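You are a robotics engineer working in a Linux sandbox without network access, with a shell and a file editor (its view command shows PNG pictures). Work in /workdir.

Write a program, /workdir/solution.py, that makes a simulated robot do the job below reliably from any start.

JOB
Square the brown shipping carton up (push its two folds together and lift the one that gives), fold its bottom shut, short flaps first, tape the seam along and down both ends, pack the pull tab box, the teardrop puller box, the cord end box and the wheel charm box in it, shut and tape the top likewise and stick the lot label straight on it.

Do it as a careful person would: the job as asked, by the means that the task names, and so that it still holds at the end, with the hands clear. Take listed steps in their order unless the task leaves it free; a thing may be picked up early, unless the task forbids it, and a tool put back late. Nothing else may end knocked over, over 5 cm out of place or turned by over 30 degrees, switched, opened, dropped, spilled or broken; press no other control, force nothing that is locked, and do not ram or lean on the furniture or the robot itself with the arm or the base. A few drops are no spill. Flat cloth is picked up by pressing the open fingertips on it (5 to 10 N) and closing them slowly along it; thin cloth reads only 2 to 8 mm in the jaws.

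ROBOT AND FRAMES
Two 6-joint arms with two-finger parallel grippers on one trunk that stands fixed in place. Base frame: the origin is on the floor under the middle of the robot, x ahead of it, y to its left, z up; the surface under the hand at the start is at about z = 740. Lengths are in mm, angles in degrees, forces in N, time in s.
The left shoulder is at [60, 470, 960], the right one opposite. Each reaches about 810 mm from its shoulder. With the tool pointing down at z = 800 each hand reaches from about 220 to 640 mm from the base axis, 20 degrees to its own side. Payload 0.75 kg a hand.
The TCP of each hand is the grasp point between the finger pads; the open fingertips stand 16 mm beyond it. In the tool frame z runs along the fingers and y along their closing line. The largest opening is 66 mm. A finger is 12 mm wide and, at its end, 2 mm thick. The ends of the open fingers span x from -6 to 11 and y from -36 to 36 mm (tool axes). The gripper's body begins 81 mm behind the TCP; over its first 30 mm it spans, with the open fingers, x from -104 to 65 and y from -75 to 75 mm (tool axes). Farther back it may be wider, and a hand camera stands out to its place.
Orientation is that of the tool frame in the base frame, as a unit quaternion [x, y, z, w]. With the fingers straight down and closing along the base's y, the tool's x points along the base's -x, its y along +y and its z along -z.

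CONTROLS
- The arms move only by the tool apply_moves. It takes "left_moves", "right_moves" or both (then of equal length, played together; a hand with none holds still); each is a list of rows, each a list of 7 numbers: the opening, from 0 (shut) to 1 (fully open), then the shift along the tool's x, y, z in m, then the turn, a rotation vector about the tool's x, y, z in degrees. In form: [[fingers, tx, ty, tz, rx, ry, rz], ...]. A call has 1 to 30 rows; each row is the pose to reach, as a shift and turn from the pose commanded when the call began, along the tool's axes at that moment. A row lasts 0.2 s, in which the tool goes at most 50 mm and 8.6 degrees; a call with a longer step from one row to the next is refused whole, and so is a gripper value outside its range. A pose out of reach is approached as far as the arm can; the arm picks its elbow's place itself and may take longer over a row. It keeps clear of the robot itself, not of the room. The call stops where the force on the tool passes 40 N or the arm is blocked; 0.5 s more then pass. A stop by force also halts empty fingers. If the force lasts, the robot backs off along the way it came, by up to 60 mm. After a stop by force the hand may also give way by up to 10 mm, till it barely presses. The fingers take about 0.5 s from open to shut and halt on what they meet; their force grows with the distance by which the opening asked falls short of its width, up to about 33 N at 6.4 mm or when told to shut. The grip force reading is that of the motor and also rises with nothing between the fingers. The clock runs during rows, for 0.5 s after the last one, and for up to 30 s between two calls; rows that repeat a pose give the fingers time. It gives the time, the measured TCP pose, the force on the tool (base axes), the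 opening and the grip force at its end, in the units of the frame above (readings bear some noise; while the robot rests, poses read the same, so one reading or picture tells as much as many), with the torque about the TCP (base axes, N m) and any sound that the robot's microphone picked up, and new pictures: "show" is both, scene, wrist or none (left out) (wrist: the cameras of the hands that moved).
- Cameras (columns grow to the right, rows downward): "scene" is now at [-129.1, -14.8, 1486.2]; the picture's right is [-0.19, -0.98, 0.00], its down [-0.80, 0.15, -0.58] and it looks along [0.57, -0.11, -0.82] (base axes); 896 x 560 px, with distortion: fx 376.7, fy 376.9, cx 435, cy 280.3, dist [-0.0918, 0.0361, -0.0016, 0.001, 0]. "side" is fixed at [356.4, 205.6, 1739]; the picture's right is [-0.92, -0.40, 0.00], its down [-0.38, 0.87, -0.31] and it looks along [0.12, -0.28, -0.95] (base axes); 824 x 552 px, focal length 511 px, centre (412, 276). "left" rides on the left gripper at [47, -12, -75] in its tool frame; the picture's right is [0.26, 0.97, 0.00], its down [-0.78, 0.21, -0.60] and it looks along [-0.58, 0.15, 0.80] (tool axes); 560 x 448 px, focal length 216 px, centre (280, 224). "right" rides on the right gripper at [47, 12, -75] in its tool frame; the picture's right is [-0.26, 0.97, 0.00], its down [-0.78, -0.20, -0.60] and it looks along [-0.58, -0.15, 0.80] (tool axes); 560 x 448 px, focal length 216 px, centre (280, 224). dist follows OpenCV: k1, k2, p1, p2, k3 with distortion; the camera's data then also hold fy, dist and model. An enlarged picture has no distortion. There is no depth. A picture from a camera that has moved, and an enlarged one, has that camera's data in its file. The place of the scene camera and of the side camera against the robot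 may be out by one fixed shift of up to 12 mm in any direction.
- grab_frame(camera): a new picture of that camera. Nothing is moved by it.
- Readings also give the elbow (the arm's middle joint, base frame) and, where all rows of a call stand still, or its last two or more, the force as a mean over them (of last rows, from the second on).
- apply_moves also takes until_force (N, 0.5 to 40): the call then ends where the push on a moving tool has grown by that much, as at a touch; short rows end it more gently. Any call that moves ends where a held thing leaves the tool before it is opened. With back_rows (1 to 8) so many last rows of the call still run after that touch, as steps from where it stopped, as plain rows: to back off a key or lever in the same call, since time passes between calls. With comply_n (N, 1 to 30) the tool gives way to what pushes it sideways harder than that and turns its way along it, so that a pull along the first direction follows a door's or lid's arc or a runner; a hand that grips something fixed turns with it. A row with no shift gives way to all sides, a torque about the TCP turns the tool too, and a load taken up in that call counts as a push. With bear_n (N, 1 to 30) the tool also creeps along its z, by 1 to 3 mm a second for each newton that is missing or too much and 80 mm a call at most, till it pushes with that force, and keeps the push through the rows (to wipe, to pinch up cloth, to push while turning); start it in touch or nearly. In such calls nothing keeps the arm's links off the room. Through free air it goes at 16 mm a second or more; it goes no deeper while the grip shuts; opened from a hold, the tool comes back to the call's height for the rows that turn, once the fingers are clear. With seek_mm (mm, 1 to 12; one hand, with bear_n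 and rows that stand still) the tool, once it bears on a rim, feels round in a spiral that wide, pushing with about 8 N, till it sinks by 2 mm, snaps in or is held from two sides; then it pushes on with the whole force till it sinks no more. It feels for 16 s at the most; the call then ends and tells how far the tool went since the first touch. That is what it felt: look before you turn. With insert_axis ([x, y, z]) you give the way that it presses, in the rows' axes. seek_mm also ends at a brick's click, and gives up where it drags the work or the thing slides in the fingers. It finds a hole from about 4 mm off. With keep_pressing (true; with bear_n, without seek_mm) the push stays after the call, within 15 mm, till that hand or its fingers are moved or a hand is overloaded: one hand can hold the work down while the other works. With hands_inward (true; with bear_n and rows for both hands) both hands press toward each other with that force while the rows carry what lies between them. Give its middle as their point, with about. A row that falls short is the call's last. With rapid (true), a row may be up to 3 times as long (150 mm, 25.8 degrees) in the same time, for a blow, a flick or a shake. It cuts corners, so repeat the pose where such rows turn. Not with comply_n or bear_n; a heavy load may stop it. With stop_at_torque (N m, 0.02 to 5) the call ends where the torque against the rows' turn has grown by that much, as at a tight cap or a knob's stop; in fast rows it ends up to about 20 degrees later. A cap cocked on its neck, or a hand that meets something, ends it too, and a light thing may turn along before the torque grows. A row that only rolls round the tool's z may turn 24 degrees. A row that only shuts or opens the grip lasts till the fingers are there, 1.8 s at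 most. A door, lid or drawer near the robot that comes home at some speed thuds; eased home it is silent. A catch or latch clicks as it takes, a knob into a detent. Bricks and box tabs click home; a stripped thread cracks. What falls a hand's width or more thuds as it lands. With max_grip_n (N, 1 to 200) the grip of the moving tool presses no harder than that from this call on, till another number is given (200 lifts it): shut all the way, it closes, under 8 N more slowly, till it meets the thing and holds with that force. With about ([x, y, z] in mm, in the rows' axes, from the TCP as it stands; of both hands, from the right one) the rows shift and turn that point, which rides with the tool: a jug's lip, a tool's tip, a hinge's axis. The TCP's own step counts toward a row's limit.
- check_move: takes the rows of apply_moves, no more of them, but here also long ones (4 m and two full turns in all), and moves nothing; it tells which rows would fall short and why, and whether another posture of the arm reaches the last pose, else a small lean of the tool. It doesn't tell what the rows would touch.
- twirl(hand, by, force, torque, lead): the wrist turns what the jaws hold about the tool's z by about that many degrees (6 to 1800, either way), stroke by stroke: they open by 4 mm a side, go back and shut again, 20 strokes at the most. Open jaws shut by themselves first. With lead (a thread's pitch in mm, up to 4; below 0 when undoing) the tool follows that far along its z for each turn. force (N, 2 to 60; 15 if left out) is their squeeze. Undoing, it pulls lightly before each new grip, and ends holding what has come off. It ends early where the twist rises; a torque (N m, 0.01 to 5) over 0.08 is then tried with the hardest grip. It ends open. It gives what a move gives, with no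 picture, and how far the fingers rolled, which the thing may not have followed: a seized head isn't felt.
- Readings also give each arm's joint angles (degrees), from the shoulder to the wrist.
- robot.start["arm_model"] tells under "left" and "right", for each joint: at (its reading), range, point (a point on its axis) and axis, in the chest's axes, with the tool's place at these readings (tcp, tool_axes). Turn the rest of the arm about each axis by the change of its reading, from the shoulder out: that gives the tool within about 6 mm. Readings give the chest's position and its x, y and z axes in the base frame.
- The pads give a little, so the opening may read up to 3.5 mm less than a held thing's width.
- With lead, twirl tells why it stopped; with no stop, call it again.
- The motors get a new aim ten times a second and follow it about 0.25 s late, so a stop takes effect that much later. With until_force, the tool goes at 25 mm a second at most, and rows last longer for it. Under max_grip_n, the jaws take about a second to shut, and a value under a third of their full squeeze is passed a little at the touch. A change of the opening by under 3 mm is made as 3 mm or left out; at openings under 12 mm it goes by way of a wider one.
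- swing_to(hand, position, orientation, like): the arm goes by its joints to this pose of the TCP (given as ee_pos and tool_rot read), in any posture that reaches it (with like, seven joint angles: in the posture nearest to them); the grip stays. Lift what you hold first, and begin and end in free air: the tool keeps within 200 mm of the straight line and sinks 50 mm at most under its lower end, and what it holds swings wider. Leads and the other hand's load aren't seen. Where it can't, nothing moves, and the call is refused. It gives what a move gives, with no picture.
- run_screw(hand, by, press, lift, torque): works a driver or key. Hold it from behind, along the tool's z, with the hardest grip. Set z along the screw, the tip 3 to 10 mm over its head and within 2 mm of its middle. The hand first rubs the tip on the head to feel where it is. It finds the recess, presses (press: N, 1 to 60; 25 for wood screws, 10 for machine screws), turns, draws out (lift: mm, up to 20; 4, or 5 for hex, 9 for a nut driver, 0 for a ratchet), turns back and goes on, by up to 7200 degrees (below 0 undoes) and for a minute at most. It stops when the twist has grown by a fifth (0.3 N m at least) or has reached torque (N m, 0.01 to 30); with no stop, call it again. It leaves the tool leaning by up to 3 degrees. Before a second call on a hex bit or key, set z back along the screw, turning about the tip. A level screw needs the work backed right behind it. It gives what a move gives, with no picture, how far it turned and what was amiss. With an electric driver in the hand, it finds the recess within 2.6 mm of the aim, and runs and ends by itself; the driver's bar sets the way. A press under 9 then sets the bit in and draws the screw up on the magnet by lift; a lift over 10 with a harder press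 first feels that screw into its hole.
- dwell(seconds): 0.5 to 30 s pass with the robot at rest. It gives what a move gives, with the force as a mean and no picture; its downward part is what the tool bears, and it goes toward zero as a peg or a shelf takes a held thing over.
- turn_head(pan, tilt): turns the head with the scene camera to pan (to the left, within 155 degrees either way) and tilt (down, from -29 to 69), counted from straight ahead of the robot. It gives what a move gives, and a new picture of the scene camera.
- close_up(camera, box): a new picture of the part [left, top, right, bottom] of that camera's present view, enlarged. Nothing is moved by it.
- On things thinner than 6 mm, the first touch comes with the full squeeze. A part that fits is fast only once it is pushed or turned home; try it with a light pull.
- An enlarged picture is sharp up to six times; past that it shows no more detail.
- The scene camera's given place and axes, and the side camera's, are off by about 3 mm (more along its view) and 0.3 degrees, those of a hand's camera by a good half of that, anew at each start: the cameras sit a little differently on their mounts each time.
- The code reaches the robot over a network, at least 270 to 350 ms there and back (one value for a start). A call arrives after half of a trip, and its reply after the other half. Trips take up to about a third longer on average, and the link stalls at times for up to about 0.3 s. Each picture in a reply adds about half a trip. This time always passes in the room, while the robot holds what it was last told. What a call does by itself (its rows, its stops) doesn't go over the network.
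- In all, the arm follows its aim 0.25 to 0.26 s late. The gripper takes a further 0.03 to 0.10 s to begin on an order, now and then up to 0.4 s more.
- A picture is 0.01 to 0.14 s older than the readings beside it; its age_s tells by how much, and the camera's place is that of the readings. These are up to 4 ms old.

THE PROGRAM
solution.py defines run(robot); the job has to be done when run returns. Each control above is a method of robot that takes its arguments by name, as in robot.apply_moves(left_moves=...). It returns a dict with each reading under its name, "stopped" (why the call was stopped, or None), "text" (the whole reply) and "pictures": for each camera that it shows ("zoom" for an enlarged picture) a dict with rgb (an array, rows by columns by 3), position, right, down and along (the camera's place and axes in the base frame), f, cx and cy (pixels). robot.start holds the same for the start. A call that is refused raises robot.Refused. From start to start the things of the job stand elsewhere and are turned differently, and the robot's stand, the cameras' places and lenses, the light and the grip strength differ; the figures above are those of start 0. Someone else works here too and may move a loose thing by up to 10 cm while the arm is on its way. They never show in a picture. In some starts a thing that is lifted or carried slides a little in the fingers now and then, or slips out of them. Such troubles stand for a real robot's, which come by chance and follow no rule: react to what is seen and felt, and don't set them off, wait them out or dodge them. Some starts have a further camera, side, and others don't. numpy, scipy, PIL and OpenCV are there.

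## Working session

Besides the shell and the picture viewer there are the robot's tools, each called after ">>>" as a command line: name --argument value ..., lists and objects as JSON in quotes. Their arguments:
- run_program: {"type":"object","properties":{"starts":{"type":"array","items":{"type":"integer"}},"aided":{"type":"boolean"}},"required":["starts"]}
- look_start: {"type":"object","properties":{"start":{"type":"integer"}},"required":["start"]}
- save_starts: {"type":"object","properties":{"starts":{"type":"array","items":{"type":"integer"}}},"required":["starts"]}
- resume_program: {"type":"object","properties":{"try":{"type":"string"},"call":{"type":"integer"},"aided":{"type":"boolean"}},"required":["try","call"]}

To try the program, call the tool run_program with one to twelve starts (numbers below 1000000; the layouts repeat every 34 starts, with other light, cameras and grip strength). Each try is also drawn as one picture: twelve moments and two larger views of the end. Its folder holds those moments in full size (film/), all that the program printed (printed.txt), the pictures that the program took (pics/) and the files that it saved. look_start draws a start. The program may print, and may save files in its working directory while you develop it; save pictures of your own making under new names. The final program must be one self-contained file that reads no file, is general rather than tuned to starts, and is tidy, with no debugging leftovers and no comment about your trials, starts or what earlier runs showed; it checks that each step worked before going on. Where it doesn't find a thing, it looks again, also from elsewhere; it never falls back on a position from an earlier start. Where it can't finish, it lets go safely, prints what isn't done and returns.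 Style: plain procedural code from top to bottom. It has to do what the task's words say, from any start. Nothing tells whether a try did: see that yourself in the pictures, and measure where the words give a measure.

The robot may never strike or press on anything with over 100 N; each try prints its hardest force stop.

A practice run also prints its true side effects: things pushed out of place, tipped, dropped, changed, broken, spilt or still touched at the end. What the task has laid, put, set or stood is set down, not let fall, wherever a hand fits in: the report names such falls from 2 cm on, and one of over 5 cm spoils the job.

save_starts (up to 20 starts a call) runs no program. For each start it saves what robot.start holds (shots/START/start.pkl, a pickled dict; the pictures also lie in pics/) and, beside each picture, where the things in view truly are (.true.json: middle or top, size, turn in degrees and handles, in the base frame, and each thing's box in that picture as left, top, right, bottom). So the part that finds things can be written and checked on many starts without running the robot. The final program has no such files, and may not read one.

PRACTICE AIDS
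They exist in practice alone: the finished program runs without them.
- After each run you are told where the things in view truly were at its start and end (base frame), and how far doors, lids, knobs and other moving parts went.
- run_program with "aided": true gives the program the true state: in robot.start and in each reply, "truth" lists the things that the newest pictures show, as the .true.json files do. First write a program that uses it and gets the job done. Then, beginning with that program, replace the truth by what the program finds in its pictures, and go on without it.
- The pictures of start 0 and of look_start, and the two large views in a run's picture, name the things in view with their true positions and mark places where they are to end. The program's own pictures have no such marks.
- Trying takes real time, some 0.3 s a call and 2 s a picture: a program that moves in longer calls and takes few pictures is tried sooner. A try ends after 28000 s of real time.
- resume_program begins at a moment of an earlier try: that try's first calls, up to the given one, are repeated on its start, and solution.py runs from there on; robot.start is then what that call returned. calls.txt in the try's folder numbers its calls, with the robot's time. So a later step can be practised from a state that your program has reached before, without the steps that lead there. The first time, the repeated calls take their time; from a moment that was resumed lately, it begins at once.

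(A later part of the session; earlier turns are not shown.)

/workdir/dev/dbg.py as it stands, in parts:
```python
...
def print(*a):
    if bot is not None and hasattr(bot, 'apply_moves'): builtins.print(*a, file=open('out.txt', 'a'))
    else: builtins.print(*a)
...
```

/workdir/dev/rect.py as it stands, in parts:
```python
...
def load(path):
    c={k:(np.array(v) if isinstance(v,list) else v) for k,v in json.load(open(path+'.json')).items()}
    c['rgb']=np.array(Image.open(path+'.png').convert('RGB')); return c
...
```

View /workdir/v/a.png

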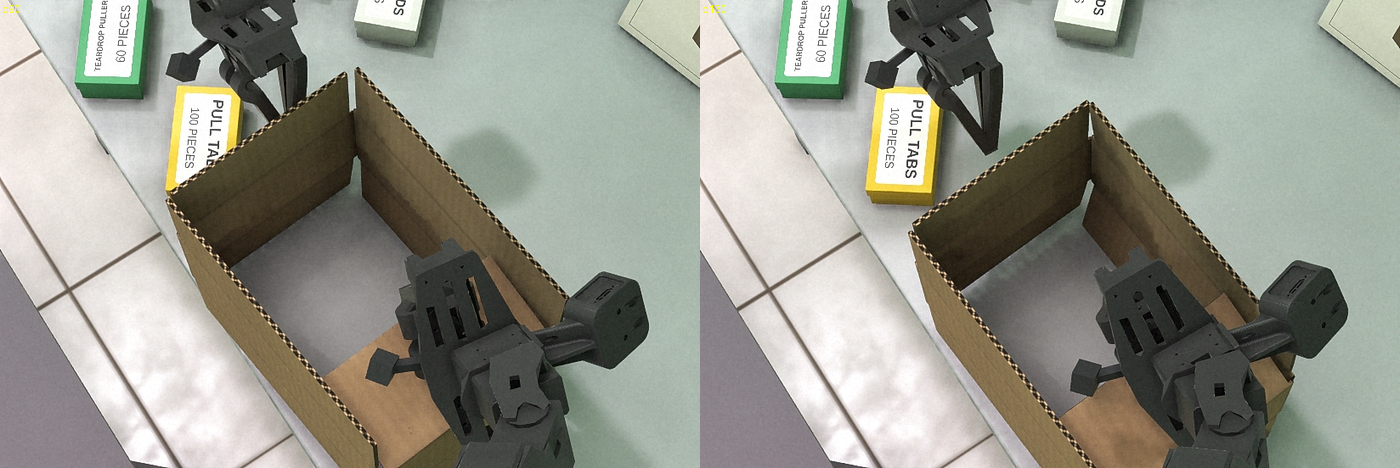

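```bash
cd /workdir && ls dev && cat dev/core.py
```

```text
_state.py
core.py
dbg.py
e1.py
e10.py
e11.py
e12.py
e13.py
e14.py
e2.py
e3.py
e4.py
e5.py
e6.py
e7.py
e8.py
e9.py
fitk.py
fric.py
kin.py
lay.py
lib0.py
mont.py
off.py
offl.py
rect.py
import numpy as np
import cv2
from scipy.optimize import least_squares
from scipy.spatial.transform import Rotation

HANDS = ('left', 'right')
JOINTS = [0, 1, 3, 4, 5, 6]
TABLE = 740.0

# Joint servos: stiffness (N m / rad), droop under the arm's weight (deg / N m), friction band (deg).
STIFFNESS = np.array([65, 265, 230, 10, 37, 10.0])
DROOP = np.array([0, .11, .11, .35, .15, 0])
FRICTION = np.array([.13, .25, .48, .2, .25, .24])
FRICTION_PER_LOAD = np.array([0, .055, 0, .1, .1, 0])

bot = None
arm = {}
latest = {}


class GiveUp(Exception):
    """A step could not be finished."""


# ---------------------------------------------------------------- geometry

def vec(*a):
    return np.array(a if len(a) > 1 else a[0], float)


def unit(v):
    return vec(v) / np.linalg.norm(v)


def rot(v):
    return Rotation.from_rotvec(np.radians(vec(v))).as_matrix()


def rotvec(R):
    return np.degrees(Rotation.from_matrix(R).as_rotvec())


def rx(a):
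    return rot([a, 0, 0])


def ry(a):
    return rot([0, a, 0])


def rz(a):
    return rot([0, 0, a])


def axes(z, y):
    """Tool orientation with the fingers along z and the closing line nearest to y."""
    z = unit(z)
    y = unit(vec(y) - z * (vec(y) @ z))
    return np.column_stack([np.cross(y, z), y, z])


def sind(a):
    return np.sin(np.radians(a))


def cosd(a):
    return np.cos(np.radians(a))


DOWN = axes([0, 0, -1], [0, 1, 0])
UP = vec(0, 0, 1)


# ---------------------------------------------------------------- arms

def forward(h, q):
    """Tool place, tool axes, and the joints' points and axes at these joint angles."""
    a = arm[h]
    R, t, points, lines = np.eye(3), a['chest'].copy(), [], []
    for c, u, K, angle in zip(a['points'], a['axes'], a['cross'], np.radians(q - a['zero'])):
        points.append(R @ c + t)
        lines.append(R @ u)
        Q = np.eye(3) + np.sin(angle) * K + (1 - np.cos(angle)) * K @ K
        t = t + R @ (c - Q @ c)
        R = R @ Q
    return R @ a['tcp'] + t, R @ a['tool'], vec(points), vec(lines)


def joint_step(state, p, R):
    """Joint change (deg) that takes the arm from this state toward a pose, and how far off it is."""
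    p0, R0, points, lines = state
    miss = np.r_[p - p0, np.radians(rotvec(R @ R0.T)) * 200]
    J = np.vstack([np.cross(lines, p0 - points).T, lines.T * 200])
    return np.degrees(J.T @ np.linalg.solve(J @ J.T + 30 * np.eye(6), miss)), np.linalg.norm(miss)


def inverse(h, p, R, q):
    for _ in range(25):
        step, miss = joint_step(forward(h, q), p, R)
        if miss < .1:
            break
        q = np.clip(q + step * min(1, 15 / np.abs(step).max()), *arm[h]['range'])
    return q, miss


def weight_torque(p, R, points, lines):
    torque = np.cross(lines, p - 120 * R[:, 2] - points)[:, 2] * .012
    torque[:3] += np.cross(lines, (points[2] + points[4]) / 2 - points)[:3, 2] * .01
    torque[1] += np.cross(lines[1], points[2] - points[1])[2] * .008
    return torque


def command_for(h, p, R, push):
    """The pose to command so that the soft arm gets to (p, R) and pushes there with that force."""
    a = arm[h]
    q, _ = inverse(h, p, R, a['q'])
    a['side'] = np.clip(a['side'] + (q - a['q']) / .08, -1, 1)
    a['trim'] *= np.exp(-np.abs(q - a['q']).max() / 40)
    a['q'] = q
    p0, R0, points, lines = forward(h, q)
    weight = weight_torque(p0, R0, points, lines)
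    torque = np.cross(lines, p0 + R0 @ a['contact'] - points) @ push / 1000
    torque += np.cross(lines, p0 + R0 @ a['load_at'] - points)[:, 2] * a['load'] / 1000
    lead = DROOP * weight + a['side'] * (FRICTION + FRICTION_PER_LOAD * np.abs(weight))
    p1, R1, _, _ = forward(h, q + lead + a['trim'] + np.degrees(torque / STIFFNESS))
    return p + p1 - p0, R1 @ R0.T @ R


def take_readings(reply):
    latest.clear()
    latest.update(reply)
    for h in HANDS:
        arm[h].update(at=vec(reply[h + '_ee_pos']), facing=Rotation.from_quat(reply[h + '_tool_rot']).as_matrix(),
                      angles=vec(reply[h + '_joint angles'])[JOINTS], force=vec(reply[h + '_wrist_force']),
                      width=reply[h + '_gripper_width'])
    return reply


def adopt(h):
    """Plan on from where the hand is read to be."""
    a = arm[h]
    a.update(p=a['at'].copy(), R=a['facing'].copy(), q=a['angles'].copy(), push=np.zeros(3),
             side=np.zeros(6), trim=np.zeros(6))


def swing(h, p, R, like=None):
    """Free move by the joints; it also makes the commanded pose known."""
    options = {} if like is None else {'like': [float(v) for v in np.insert(like, 2, 0)]}
    take_readings(bot.swing_to(hand=h, position=list(map(float, p)),
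                               orientation=list(map(float, Rotation.from_matrix(R).as_quat())), **options))
    adopt(h)
    arm[h].update(sent=(vec(p), R), p=vec(p), R=R)
    if latest['stopped']:
        arm[h]['sent'] = arm[h]['at'], arm[h]['facing']


def start_arms(robot):
    global bot
    bot = robot
    for h in HANDS:
        m = robot.start['arm_model'][h]
        pick = lambda key: vec([m[key][j] for j in JOINTS])
        lines = vec([unit(u) for u in pick('axis')])
        arm[h] = dict(chest=vec(robot.start['chest position']), points=pick('point'), axes=lines, zero=pick('at'),
                      cross=[np.cross(np.eye(3), u) for u in lines], range=pick('range').T, tcp=vec(m['tcp']),
                      tool=vec(m['tool_axes']).T, contact=vec(2.5, 0, 16), load=0.0, load_at=np.zeros(3),
                      g=min(1.0, robot.start[h + '_gripper_width'] / 66))
    take_readings(robot.start)


def to(p=None, R=None, g=None, push=None):
    """A way point: place of the hand's contact point, orientation, opening and push. None keeps each as it is."""
    return p, R, g, push


def aim(h):
    """Where the hand's contact point is meant to be."""
    return arm[h]['p'] + arm[h]['R'] @ arm[h]['contact']


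def point(h):
    """Where the hand's contact point is read to be."""
    return arm[h]['at'] + arm[h]['facing'] @ arm[h]['contact']


def send(rows, **options):
    """Plays rows of commanded poses, {hand: [(p, R, g)]}. False if the robot stopped on the way."""
    fine = {h: [] for h in rows}
    before = {h: arm[h]['sent'] for h in rows}
    for i in range(len(next(iter(rows.values())))):
        parts = int(max(max(np.linalg.norm(rows[h][i][0] - before[h][0]) / 48,
                            np.linalg.norm(rotvec(before[h][1].T @ rows[h][i][1])) / 8.4) for h in rows)) + 1
        for h in rows:
            (p0, R0), (p, R, g) = before[h], rows[h][i]
            fine[h] += [(p0 + (p - p0) * k / parts, R0 @ rot(rotvec(R0.T @ R) * k / parts), g) for k in range(1, parts + 1)]
            before[h] = p, R
    count = len(next(iter(fine.values())))
    for i in range(0, count, 30):
        moves = {}
        for h in fine:
            p0, R0 = arm[h]['sent']
            moves[h + '_moves'] = [list(map(float, np.r_[g, R0.T @ (p - p0) / 1000, rotvec(R0.T @ R)]))
                                   for p, R, g in fine[h][i:i + 30]]
            arm[h]['sent'] = fine[h][min(i + 30, count) - 1][:2]
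        take_readings(bot.apply_moves(**moves, **options))
        if latest['stopped']:
            print('stopped:', latest['stopped'])
            for h in HANDS:
                adopt(h)
                arm[h]['sent'] = arm[h]['at'], arm[h]['facing']
            return False
    return True


def move(left=None, right=None, step=35, turn=7, **options):
    """Takes the hands through their way points, leg by leg together; step and turn are per row."""
    ways = {h: w if isinstance(w, list) else [w] for h, w in zip(HANDS, (left, right)) if w is not None}
    rows = {h: [] for h in ways}
    for i in range(max(map(len, ways.values()))):
        legs, count = {}, 1
        for h in ways:
            a = arm[h]
            p, R, g, push = ways[h][i] if i < len(ways[h]) else to()
            shift = np.zeros(3) if p is None else vec(p) - aim(h)
            spin = np.zeros(3) if R is None else rotvec(a['R'].T @ R)
            more = np.zeros(3) if push is None else vec(push) - a['push']
            a['g'] = a['g'] if g is None else g
            legs[h] = aim(h), shift, a['R'], spin, a['push'], more
            count = max(count, np.linalg.norm(shift) / step, np.linalg.norm(spin) / turn, np.linalg.norm(more) / 4)
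        count = int(np.ceil(count - 1e-6))
        for h, (p, shift, R, spin, push, more) in legs.items():
            a = arm[h]
            for f in np.arange(1, count + 1) / count:
                a['R'] = R @ rot(spin * f)
                a['p'] = p + shift * f - a['R'] @ a['contact']
                a['push'] = push + more * f
                rows[h].append(command_for(h, a['p'], a['R'], a['push']) + (a['g'],))
    return send(rows, **options)


def go(h, ways, **options):
    return move(**{h: ways}, **options)


def settle(*hands, within=1.0, tries=3):
    """Trims the commands of free hands until the readings agree with the plan."""
    for _ in range(tries):
        off = [h for h in hands if np.linalg.norm(point(h) - aim(h)) > within]
        if not off:
            break
        for h in off:
            a = arm[h]
            p, R, points, lines = forward(h, a['angles'])
            miss, _ = joint_step((a['at'], a['facing'], points, lines), a['p'], a['R'])
            way = np.where(np.abs(miss) > .05, np.sign(miss), a['side'])
            a['trim'] += np.clip(miss * np.where(way * a['side'] > .5, 1, .4), -3, 3)
            a['side'] = way
        move(**{h: [to(), to()] for h in off})


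def give(h, direction):
    """Millimetres that the hand's contact point yields per newton along a direction."""
    p, R, points, lines = forward(h, arm[h]['q'])
    lever = np.cross(lines, p + R @ arm[h]['contact'] - points) @ direction
    return np.sum(lever ** 2 / STIFFNESS) / 1000


def feel(ways, reach=40, hold=3, firm=4.5):
    """Steps the hands on, {hand: direction}, until each meets something; it then rests there with a light push."""
    todo, gone, free = list(ways), dict.fromkeys(ways, 0), {}
    while todo and min(gone[h] for h in todo) < reach:
        steps = {h: np.clip(6 * give(h, ways[h]), 3, 8) for h in todo}
        if not move(**{h: to(aim(h) + steps[h] * ways[h]) for h in todo}, step=8):
            return False
        for h in list(todo):
            gone[h] += steps[h]
            force = -arm[h]['force'] @ ways[h]
            free[h] = min(free.get(h, 7), force) if h in free else np.clip(force, 2, 7)
            lag = (aim(h) - point(h)) @ ways[h]
            print('   lag', h, round(lag, 1), point(h), arm[h]['force'])
            if force > max(free[h], 2) + firm and lag > 0:
                todo.remove(h)
                arm[h]['p'] = arm[h]['p'] - lag * ways[h]
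                arm[h]['q'] = inverse(h, arm[h]['p'], arm[h]['R'], arm[h]['q'])[0]
                arm[h]['push'] = hold * ways[h]
    move(**{h: to() for h in ways})
    return not todo
def press(pushes, tries=4, within=2.0):
    """Lets the hands, {hand: force}, go on along their forces until they are held up, and keeps those forces."""
    move(**{h: [to(push=f), to()] for h, f in pushes.items()})
    for _ in range(tries):
        ahead = {h: (point(h) - aim(h)) @ unit(f) for h, f in pushes.items()}
        if max(map(abs, ahead.values())) < within:
            return True
        if not move(**{h: [to(aim(h) + ahead[h] * unit(f)), to()] for h, f in pushes.items()}, step=8):
            return False
    return False
```

```bash
cd /workdir && cat dev/dbg.py && cat dev/e14.py && cat b.sh r.sh o.sh && cat dev/offl.py
```

```text
# ---- debugging aids
import builtins, json
from PIL import Image
np.set_printoptions(precision=1, suppress=True, linewidth=200)
T = {}
MEM = {}; WARN=[0]
def print(*a):
    if bot is not None and hasattr(bot, 'apply_moves'): builtins.print(*a, file=open('out.txt', 'a'))
    else: builtins.print(*a)
def rep(h, tag='', J=0):
    a = arm[h]
    print(f"{tag} t={latest['time']:.0f} {h[0]} aim {aim(h)} err {point(h)-aim(h)} rot {rotvec(a['facing']@a['R'].T)} F {a['force']} w {a['width']}" + (f" J {a['angles']}" if J else ''))
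def dproj(c, P):
    d = np.atleast_2d(vec(P)) - c['position']; x = d@c['right']/(d@c['along']); y = d@c['down']/(d@c['along'])
    if c.get('dist') is not None:
        k1, k2, p1, p2, k3 = c['dist']; r2 = x*x+y*y; k = 1+r2*(k1+r2*(k2+r2*k3))
        x, y = x*k+2*p1*x*y+p2*(r2+2*x*x), y*k+p1*(r2+2*y*y)+2*p2*x*y
    return np.column_stack([c['cx']+c['f']*x, c['cy']+c.get('fy', c['f'])*y])
def dsave(p, name):
    Image.fromarray(p['rgb']).save(name+'.png')
    json.dump({k: (np.asarray(v).tolist()) for k, v in p.items() if k != 'rgb'}, open(name+'.json', 'w'))
def snap(cam, name, P=None, size=300):
    c = p = bot.grab_frame(camera=cam)['pictures'][cam]
    if P is not None:
        u, v = dproj(c, P)[0]; H, W = c['rgb'].shape[:2]; hw = min(W/2, c['f']*size/2/np.linalg.norm(vec(P)-c['position'])); hh = hw*H/W
        u = np.clip(u, hw, W-hw); v = np.clip(v, hh, H-hh)
        p = bot.close_up(camera=cam, box=[int(u-hw), int(v-hh), int(u+hw), int(v+hh)])['pictures']['zoom']
    dsave(p, name); return p
def tru(*names, cams=('scene', 'side')):
    T.clear()
    for c in cams:
        for t in bot.grab_frame(camera=c).get('truth') or []: T[t['name'].replace('brown shipping carton', 'C')] = t
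    for n, t in T.items():
        if any(k in n for k in names): print('   ', n, {k: v for k, v in t.items() if k in ('centre', 'top', 'yaw', 'tilt', 'now', 'foot_top_z')})
    return T
def angs(tag='', cams=('side',)):
    tru(cams=cams)
    print('  ', tag, ' '.join(f"{''.join(w[0] for w in n.split()[1:])}={t['now']:.0f}" for n, t in sorted(T.items()) if 'now' in t and abs(t['now']) > 1.5), '|', ' '.join(f"{n} {t.get('centre', t.get('top'))} y{t['yaw']} t{t.get('tilt')}" for n, t in T.items() if n in ('C', 'C inside')))
def flat_truth():
    t = tru()['C inside']; C = rz(t['yaw']+90); c = vec(t['top'][0], t['top'][1], 0)+C@vec(40, 0, 0)
    return C, (lambda x, y, z: c+C@vec(x, y, z))
def resume(robot):
    """after resume_program: needs state.pkl content pasted in STATE"""
    start_arms(robot)
    for h in HANDS:
        adopt(h); arm[h]['sent'] = arm[h]['at'], arm[h]['facing']
        for k, v in STATE[h].items(): arm[h][k] = (vec(v[0]), vec(v[1])) if k == 'sent' else vec(v) if isinstance(v, list) else v
    for k, v in STATE.get('mem',{}).items(): MEM[k]=vec(v) if isinstance(v,list) else v
def mark(name):
    take_readings(bot.dwell(seconds=.5))
    st = {h: {k: ([x.tolist() for x in v] if k == 'sent' else np.asarray(v).tolist()) for k, v in arm[h].items() if k in ('p', 'R', 'q', 'push', 'side', 'trim', 'sent', 'g', 'contact', 'load', 'load_at')} for h in HANDS}
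    st['time']=latest['time']; st['mem']={k:np.asarray(v).tolist() for k,v in MEM.items()}
    open('marks.txt', 'a').write(name+' '+json.dumps(st)+'\n')


def others(cams=('side','scene')):
    tru(cams=cams)
    for n,t in T.items():
        if not n.startswith('C ') and not n.endswith('box') and 'label' not in n and 'leaflet' not in n: print('     ',n,{k:v for k,v in t.items() if k not in('name','box')})
def gun_true(zguess):
    """true gun pose (origin, axes) from truth"""
    g=tru()['red tape gun']; c=vec(g['centre']); d=unit(vec(g['handles'][0])-c)
    u=unit(UP-d*(UP@d)); v=np.cross(d,u); al=np.clip(cosd(g['tilt'])/u[2],-1,1)
    z=max((al*u+s*np.sqrt(1-al*al)*v for s in(1,-1)),key=lambda z:z@zguess)
    a=np.degrees(np.arctan2(-17.5,-93.7)); x=rot(-a*z)@d
    return c,np.column_stack([x,np.cross(z,x),z])
ROLLER=vec(141.5,-50.5,0)
def gun_calib():
    a=arm['right']; c,G=gun_true(-a['facing'][:,2])
    a['contact']=a['facing'].T@(c+G@ROLLER-a['at']); Q=(G@DOWN).T@a['facing']
    print('  gun roller in hand',a['contact'],'rot',rotvec(Q),'true roller',c+G@ROLLER); return Q
def carton_true():
    """centre and axes (x along length left->right wall, y front->back wall, z bottom->top) of the erected carton"""
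    tru(); X=Z=None; pts=[]
    A=lambda n,k='axis': vec(T[n][k])
    print('   T',{n[2:]:(t.get('pivot'),t.get('axis'),t.get('now')) for n,t in T.items() if n.startswith('C ') and 'pivot' in t}, T.get('C'), T.get('C inside'))
def carton_pose(show=True):
    """true centre and axes of the squared carton: X toward the left wall, Y toward the back wall, Z toward its top"""
    tru(); rows=[];
    loc={'left bottom flap':(-112,0,-42),'right bottom flap':(112,0,-42),'left top flap':(-112,0,42),'right top flap':(112,0,42),'front bottom flap':(0,-76,-46),'back bottom flap':(0,77,-46),'front top flap':(0,-76,46),'back top flap':(0,77,46)}
    A=[];B=[]
    for n,l in loc.items():
        if 'C '+n in T: A.append(l); B.append(T['C '+n]['pivot'])
    for n,l in {'C':(0,-76,0),'C back wall':(0,77,0),'C left wall':(-112,0,0),'C right wall':(112,0,0)}.items():
        if n in T: A.append(l); B.append(T[n]['centre'])
    A=vec(A)*[-1,1,1];B=vec(B); r,e=Rotation.align_vectors(B-B.mean(0),A-A.mean(0)); F=r.as_matrix(); c=B.mean(0)-F@A.mean(0)
    if show: builtins.print('   carton',c,'X',np.round(F[:,0],2).tolist(),'Z',np.round(F[:,2],2).tolist(),f'n{len(A)} e{e/len(A)**.5:.1f}',' '.join(f"{''.join(w[0] for w in n.split()[1:])}={t['now']:.0f}" for n, t in sorted(T.items()) if 'now' in t and abs(t['now']) > 1.5),file=open('out.txt','a'))
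    return c,F
_take=take_readings
def take_readings(reply):
    for l in reply.get('text','').split('\n'):
        if l and not l.startswith(('time:','left_','right_','chest','head','left joints allow','right joints allow','picture','truth')): print('   >>',l[:260])
    return _take(reply)
_command_for=command_for
def command_for(h,p,R,push):
    r=_command_for(h,p,R,push); q=arm[h]['q']; lo,hi=arm[h]['range']
    if (q[2]<30 or (q-lo).min()<3 or (hi-q).min()<3) and latest['time']!=WARN[0]: WARN[0]=latest['time']; print('   !! limit',h,p,q)
    return r
def run(robot):
    resume(robot)
    move([to(push=[0,0,0]),to(aim('left')+[-20,0,8]),to(aim('left')+[-60,30,60]),to([350,250,930])],[to(aim('right')+[0,-40,30]),to([350,-260,960])])
    for h in HANDS: swing(h,arm[h]['p'],arm[h]['R'])
    c,F=carton_pose(); C=rz(np.degrees(np.arctan2(F[1,2],F[0,2]))); a=arm['right']; a['contact']=vec(2.5,0,6)
    R0=C@axes([cosd(33),sind(33),0],[0,0,-1]); g=C@vec(-106,-20,77)
    go('right',[to(c+g-70*R0[:,2]+[0,0,30],R0,.6),to(c+g-40*R0[:,2]),to(c+g)],step=25)
    go('right',[to(g=0),to(),to(),to()])
    Q1=ry(90)@C.T; c1=vec(385,-50,862)
    go('right',to(c+g+[0,0,30]),step=10)
    go('right',[to(c+(c1-c)*f+[0,0,15+45*np.sin(np.pi*f*.9)]+rot(rotvec(Q1)*f)@g,rot(rotvec(Q1)*f)@R0) for f in (.25,.5,.75,1)],turn=5); carton_pose(); rep('right',J=1)
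    go('right',to(c1+Q1@g-[0,0,8]),step=6); carton_pose(); rep('right')
    go('right',[to(g=.6),to(),to(),to(aim('right')-60*a['R'][:,2])],step=15)
    c,F=carton_pose(); C=rz(np.degrees(np.arctan2(F[1,0],F[0,0]))-90); W=lambda *v: vec(c[0],c[1],0)+C@vec(*v)
    S={'left':1,'right':-1}
    for h in HANDS: arm[h]['contact']=vec(2.5,0,16)
    R={h:C@rx(-45*S[h])@DOWN for h in HANDS}
    def arc(h,f,r=45,off=0): return W(0,S[h]*(111-r*sind(f)+(3+off)*cosd(f)),903+r*cosd(f)+(3+off)*sind(f))
    move(*[[to(arc(h,0,45,70)+[0,0,60],R[h],0),to(arc(h,0,45,20))] for h in HANDS]); rep('left',J=1); rep('right',J=1)
    mark('stoodA')
    f0=0
    for top in (15,30,60,90,110,130):
        move(*[[to(arc(h,f)) for f in np.arange(f0,top+1,5)]+[to(),to()] for h in HANDS],step=8); rep('left',top); rep('right',top); carton_pose()
        if top in (90,130): snap('side',f'd{top}',c,500)
        f0=max(top-80,0)
        move(*[[to(arc(h,f,45,5)) for f in np.arange(top,f0-1,-7.5)]+[to(arc(h,f0,45,15))] for h in HANDS],step=10); carton_pose()
    bot.dwell(seconds=10); carton_pose()
    mark('short')
    go('left',to([700,0,1000])); print(latest['stopped'],[k for k in latest]); rep('left'); go('left',to(aim('left')+[-20,0,0])); rep('left')
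#!/bin/bash
# b.sh files... : build solution.py from core + dbg + given dev files
cd /workdir; f=""; for x in "$@"; do f="$f dev/$x.py"; done; cat dev/core.py dev/dbg.py $f > solution.py; python3 -m py_compile solution.py
#!/bin/bash
# r.sh run mark files... : build solution.py for a resume at that mark; prints the call number
cd /workdir; run=$1; mk=$2; shift 2
python3 - "$run" "$mk" > dev/_state.py <<'P'
import sys
run,mk=sys.argv[1:3]
import glob
d=glob.glob(f'/workdir/runs/{run}*')[0]
L=[l for l in open(d+'/marks.txt') if l.split()[0]==mk][-1]
print('import json\nSTATE=json.loads(r"""'+L.split(' ',1)[1].strip()+'""")')
import json
t=json.loads(L.split(' ',1)[1]).get('time')
c=[l.strip() for l in open(d+'/calls.txt') if 'dwell' in l and (t is None or abs(float(l.split()[1])-t)<.6)]
print(d.split('/')[-1],c,file=sys.stderr)
P
./b.sh _state "$@"
#!/bin/bash
# o.sh [cols width names...] : show out.txt of last run and montage
cd /workdir; d=$(ls -dt runs/*/ | head -1); echo $d; cut -c1-${CUT:-190} $d/out.txt | tail -${TAIL:-80}
if [ -n "$1" ]; then c=$1; w=$2; shift 2; f=""; for n in "$@"; do for g in $d/$n.png; do [ -f $g ] && f="$f $g"; done; done; python3 dev/mont.py v/a.png $c $w $f; fi
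import pickle,sys
exec(open('/workdir/dev/core.py').read())
np.set_printoptions(precision=0,suppress=True,linewidth=200)
class Fake: pass
def offline(s=29):
    f=Fake(); f.start=pickle.load(open(f'/workdir/shots/{s}/start.pkl','rb')); start_arms(f)
    for h in HANDS: adopt(h)
def trace(h,poses,contact=(0,0,0),q=None,show=True):
    """poses: list of (point,R); interpolates from the start posture"""
    a=arm[h]; q=a['angles'].copy() if q is None else vec(q); p,R=forward(h,q)[:2]; c=vec(contact); p=p+R@c; out=[]
    for k,(p1,R1) in enumerate(poses):
        p1=vec(p1); n=int(max(np.linalg.norm(p1-p)/20,np.linalg.norm(rotvec(R.T@R1))/5))+1; worst=0; jump=0
        for f in np.arange(1,n+1)/n:
            Rf=R@rot(rotvec(R.T@R1)*f); q1,m=inverse(h,p+(p1-p)*f-Rf@c,Rf,q); jump=max(jump,np.abs(q1-q).max()); q=q1; worst=max(worst,m)
        p,R=p1,R1; out.append(q)
        if show: print(h[0],k,'p',p,'J',q,'wrist',p-R@c-200*R[:,2],f'miss {worst:.0f} jump {jump:.0f}')
    return out
```

```bash
cd /workdir && ls v | head -50; ls runs; cat dev/e9.py; cat dev/e7.py; cat shots/29/pics/*scene*.true.json | python3 -c "
import json,sys
d=json.load(sys.stdin)
for t in (d if isinstance(d,list) else d['things']): print({k:v for k,v in t.items() if k!='box'})
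"
```

```text
a.png
b.png
m_scene0.png
m_scene1.png
m_scene2.png
m_side0.png
m_side1.png
m_side2.png
003_start4
004_start4
005_start4
006_start4
007_start4
008_start27
009_start27
010_start27
011_start27
012_start27
013_start27
014_start27
015_start29
016_start29
017_start29
017_start4
018_start29
019_start29
020_start29
021_start29
022_start29
023_start29
024_start29
025_start29
025_start4
026_start29
027_start29
028_start29
029_start29
030_start29
031_start29
032_start29
033_start29
034_start29
def gunR(t,a):
    x=t*cosd(a)+UP*sind(a); y=-t*sind(a)+UP*cosd(a)
    return np.column_stack([x,y,np.cross(x,y)])
def run(robot):
    start_arms(robot)
    swing('left',[300,300,1000],DOWN); swing('right',[300,-400,1000],DOWN)
    C,W=flat_truth(); g=T['red tape gun']
    G=rz(g['yaw']+3); o=vec(g['centre']); P=o+rz(g['yaw'])@vec(-42,-18.3,0)
    a=arm['right']; a['contact']=vec(2.5,0,0)
    RL=C@rx(-40)@DOWN
    move([to(W(0,20,850),RL,0),to(W(0,20,765))],[to(P+[0,0,120],G@DOWN),to(P+[0,0,30])])
    feel({'left':-UP},hold=15)
    go('right',to(P+[0,0,5]),step=10)
    go('right',[to(g=0),to(),to(),to()])
    a['load']=3.6; a['load_at']=vec(-70,25,0)
    go('right',to(P+[0,0,100]),step=15); gun_calib(); a['contact']=vec(2.5,0,0)
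    t=C@vec(-1,0,0)
    go('right',to([400,-400,1020],rx(45)@G@DOWN))
    a['contact']=vec(-181,-32.2,5)
    S=W(100,-150,762); an=75
    go('right',to(S+[0,0,120],gunR(t,30)))
    go('right',to(S+[0,0,40],gunR(t,an))); Q=gun_calib()
    go('right',to(S+[0,0,20],gunR(t,an)@Q)); settle('right');  Q=gun_calib()
    go('right',to(S+[0,0,0],gunR(t,an)@Q),step=5); rep('right'); gun_calib()
    mark('above')
    d=0
    for F in (3,6,10,15):
        go('right',[to(push=-F*UP),to(),to()]); rep('right',F); print(latest['right_torque'],latest.get('sound')); c,G=gun_true(-a['facing'][:,2]); print('   true',c+G@ROLLER,G[:,2])
        d+=35
        go('right',to(S+t*d),step=5); rep('right',d); print(latest['right_torque'],latest.get('sound')); c,G=gun_true(-a['facing'][:,2]); print('   true',c+G@ROLLER,G[:,2])
        snap('scene',f's{F}',S+t*d,250)
    others()
    mark('pulled')
    go('right',to(S+t*(d+10)+[0,0,30],push=[0,0,0]),step=5); rep('right'); others(); snap('scene','s4',S+t*d,300); snap('right','g4',point('right'),150)
    for an in range(80,161,10):
        go('right',to(S+t*(d+10)+[0,0,30+max(0,an-115)],gunR(t,an)@Q),turn=4); rep('right',an); print(latest['right_torque'],latest.get('sound'))
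        if an%30==0: snap('right',f'g5{an}',point('right'),150)
    snap('scene','s5',S+t*90,300)
    go('right',to(aim('right')+[0,0,60]),step=5); rep('right'); others(); snap('scene','s7',S+t*90,300)
def wall_now():
    angs()
    return T['C left wall']['now'] if 'C left wall' in T else T['C right wall']['now'] if 'C right wall' in T else 180-T['C back wall']['now']
def hook(W,f,dz,out=0,x=-30):
    K=vec(0,-110-150*cosd(f)-4*sind(f),744+150*sind(f)-4*cosd(f)+dz)
    e=np.interp(f,[2,25],[4,14]); a=max(f,54)
    return W(*(K+e*vec(0,cosd(a),-sind(a))+out*vec(0,-sind(a),-cosd(a))+[x,0,0]))
def run(robot):
    start_arms(robot)
    swing('left',[300,300,1000],DOWN); swing('right',[300,-400,1000],DOWN)
    C,W=flat_truth()
    RL=C@ry(-45)@rz(-90)@DOWN; RR=C@rx(30)@DOWN
    arm['left']['contact']=vec(2.5,2*np.sign(-RL[2,1]),16); arm['right']['contact']=vec(2.5,-33,16)
    y=-22
    move([to(W(-142,y,820),RL,0),to(W(-142,y,770))],[to(W(-30,-275,820),RR),to(W(-30,-275,770))]); rep('left',J=1); rep('right')
    move(to(W(-142,y,755)),to(W(-30,-275,755)),step=5); rep('left'); rep('right')
    feel({'left':-UP,'right':-UP},hold=2); z={h:point(h)[2] for h in HANDS}; print(z)
    lift=6.5
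    for k in range(4):
        go('left',[to(W(-142,y,z['left']+lift+6),push=[0,0,0]),to(W(-142,y,z['left']+lift+6)),to(W(-132,y,z['left']+lift))],step=4); rep('left')
        go('left',to(W(-114,y,z['left']+lift)),step=3); rep('left'); angs()
        snap('left',f'l0{k}',point('left'),60)
        go('left',to(aim('left')+C@vec(3,0,-4)),step=2); rep('left')
        feel({'left':-UP},hold=5); rep('left')
        h=point('left')[2]-z['left']; print('height',h)
        snap('left',f'l1{k}',point('left'),60)
        C,W=flat_truth()
        if 2<h<7: break
        lift+=-3 if h>7 else 1
        go('left',to(aim('left')+[0,0,10],push=[0,0,0]))
    go('left',to(push=[0,0,-9])); dz=z['right']-740
    mark('lip')
    go('right',to(hook(W,2,dz,-1),push=C@vec(-.5,1.5,0)),step=3)
    f=2
    for top in (50,70,90,110,130,150):
        go('right',[to(hook(W,a,dz),push=C@vec(0,1,0)) for a in np.arange(f+3,top+3,5)],step=10); rep('right',top); wall_now()
        if top in(90,150): snap('scene',f's{top}',W(0,-40,790),600)
        low=max(top-70,2)
        go('right',[to(hook(W,a,dz),push=[0,0,0]) for a in np.arange(top,low-1,-4)],step=10); f=low
        print('rest',wall_now())
    bot.dwell(seconds=10); wall_now()
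    snap('scene','s0',W(0,-40,790),600)
    mark('over')
{'name': 'pull tab box', 'centre': [355.0, 142.0, 757.0], 'size': [90.0, 52.0, 34.0], 'yaw': -127.0, 'tilt': 0, 'foot_top_z': [740.0, 774.0]}
{'name': 'brown shipping carton inside', 'top': [474.0, -34.0, 818.0], 'size': [208.0, 138.0], 'yaw': -92.0}
{'name': 'teardrop puller box', 'centre': [342.0, 263.0, 757.0], 'size': [90.0, 52.0, 34.0], 'yaw': 54.0, 'tilt': 0, 'foot_top_z': [740.0, 774.0]}
{'name': 'cord end box', 'centre': [557.0, 146.0, 757.0], 'size': [90.0, 52.0, 34.0], 'yaw': -133.0, 'tilt': 0, 'foot_top_z': [740.0, 774.0]}
{'name': 'wheel charm box', 'centre': [495.0, 263.0, 757.0], 'size': [90.0, 52.0, 34.0], 'yaw': 129.0, 'tilt': 0, 'foot_top_z': [740.0, 774.0]}
{'name': 'lot label', 'centre': [654.0, 215.0, 815.0], 'size': [76.0, 114.0, 0.0], 'yaw': -90.0, 'tilt': 0, 'foot_top_z': [814.0, 816.0]}
{'name': 'brown shipping carton left bottom flap', 'centre': [435.0, 2.0, 748.0], 'handles': [[404.0, -21.0, 749.0]], 'moves': 'turns', 'axis': [-0.03, -1.0, 0.03], 'pivot': [473.0, 1.0, 748.0], 'now': 0.0, 'shut_open': [90.0, 0.0]}
{'name': 'brown shipping carton front bottom flap', 'centre': [430.0, -33.0, 742.0], 'handles': [[401.0, 4.0, 742.0]], 'moves': 'turns', 'axis': [0.03, 1.0, 0.0], 'pivot': [468.0, -34.0, 742.0], 'now': 0.0, 'shut_open': [90.0, 0.0]}
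{'name': 'brown shipping carton back bottom flap', 'centre': [425.0, -182.0, 751.0], 'handles': [[394.0, -217.0, 751.0]], 'moves': 'turns', 'axis': [-0.03, -1.0, 0.0], 'pivot': [463.0, -184.0, 751.0], 'now': 0.0, 'shut_open': [90.0, 0.0]}
{'name': 'brown shipping carton right bottom flap', 'centre': [428.0, -218.0, 744.0], 'handles': [[399.0, -193.0, 744.0]], 'moves': 'turns', 'axis': [0.03, 1.0, -0.03], 'pivot': [466.0, -219.0, 744.0], 'now': -0.0, 'shut_open': [90.0, 0.0]}
{'name': 'brown shipping carton left wall', 'centre': [515.0, 0.0, 748.0], 'moves': 'turns', 'axis': [-1.0, 0.03, 0.0], 'pivot': [512.0, -75.0, 749.0], 'now': 2.0, 'shut_open': [90.0, 0.0]}
{'name': 'brown shipping carton back wall', 'centre': [509.0, -185.0, 751.0], 'moves': 'turns', 'axis': [-1.0, 0.03, 0.0], 'pivot': [505.0, -295.0, 749.0], 'now': 178.0, 'shut_open': [90.0, 0.0]}
{'name': 'brown shipping carton left top flap', 'centre': [595.0, -3.0, 748.0], 'handles': [[625.0, -4.0, 748.0]], 'moves': 'turns', 'axis': [0.03, 1.0, -0.03], 'pivot': [557.0, -2.0, 748.0], 'now': 0.0, 'shut_open': [90.0, 0.0]}
{'name': 'label feeder', 'centre': [680.0, 215.0, 777.0], 'size': [120.0, 118.0, 75.0], 'yaw': -90.0, 'tilt': 0, 'foot_top_z': [740.0, 815.0]}
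{'name': 'brown shipping carton front top flap', 'centre': [597.0, -38.0, 742.0], 'handles': [[627.0, -39.0, 742.0]], 'moves': 'turns', 'axis': [-0.03, -1.0, 0.0], 'pivot': [559.0, -37.0, 742.0], 'now': 0.0, 'shut_open': [90.0, 0.0]}
```

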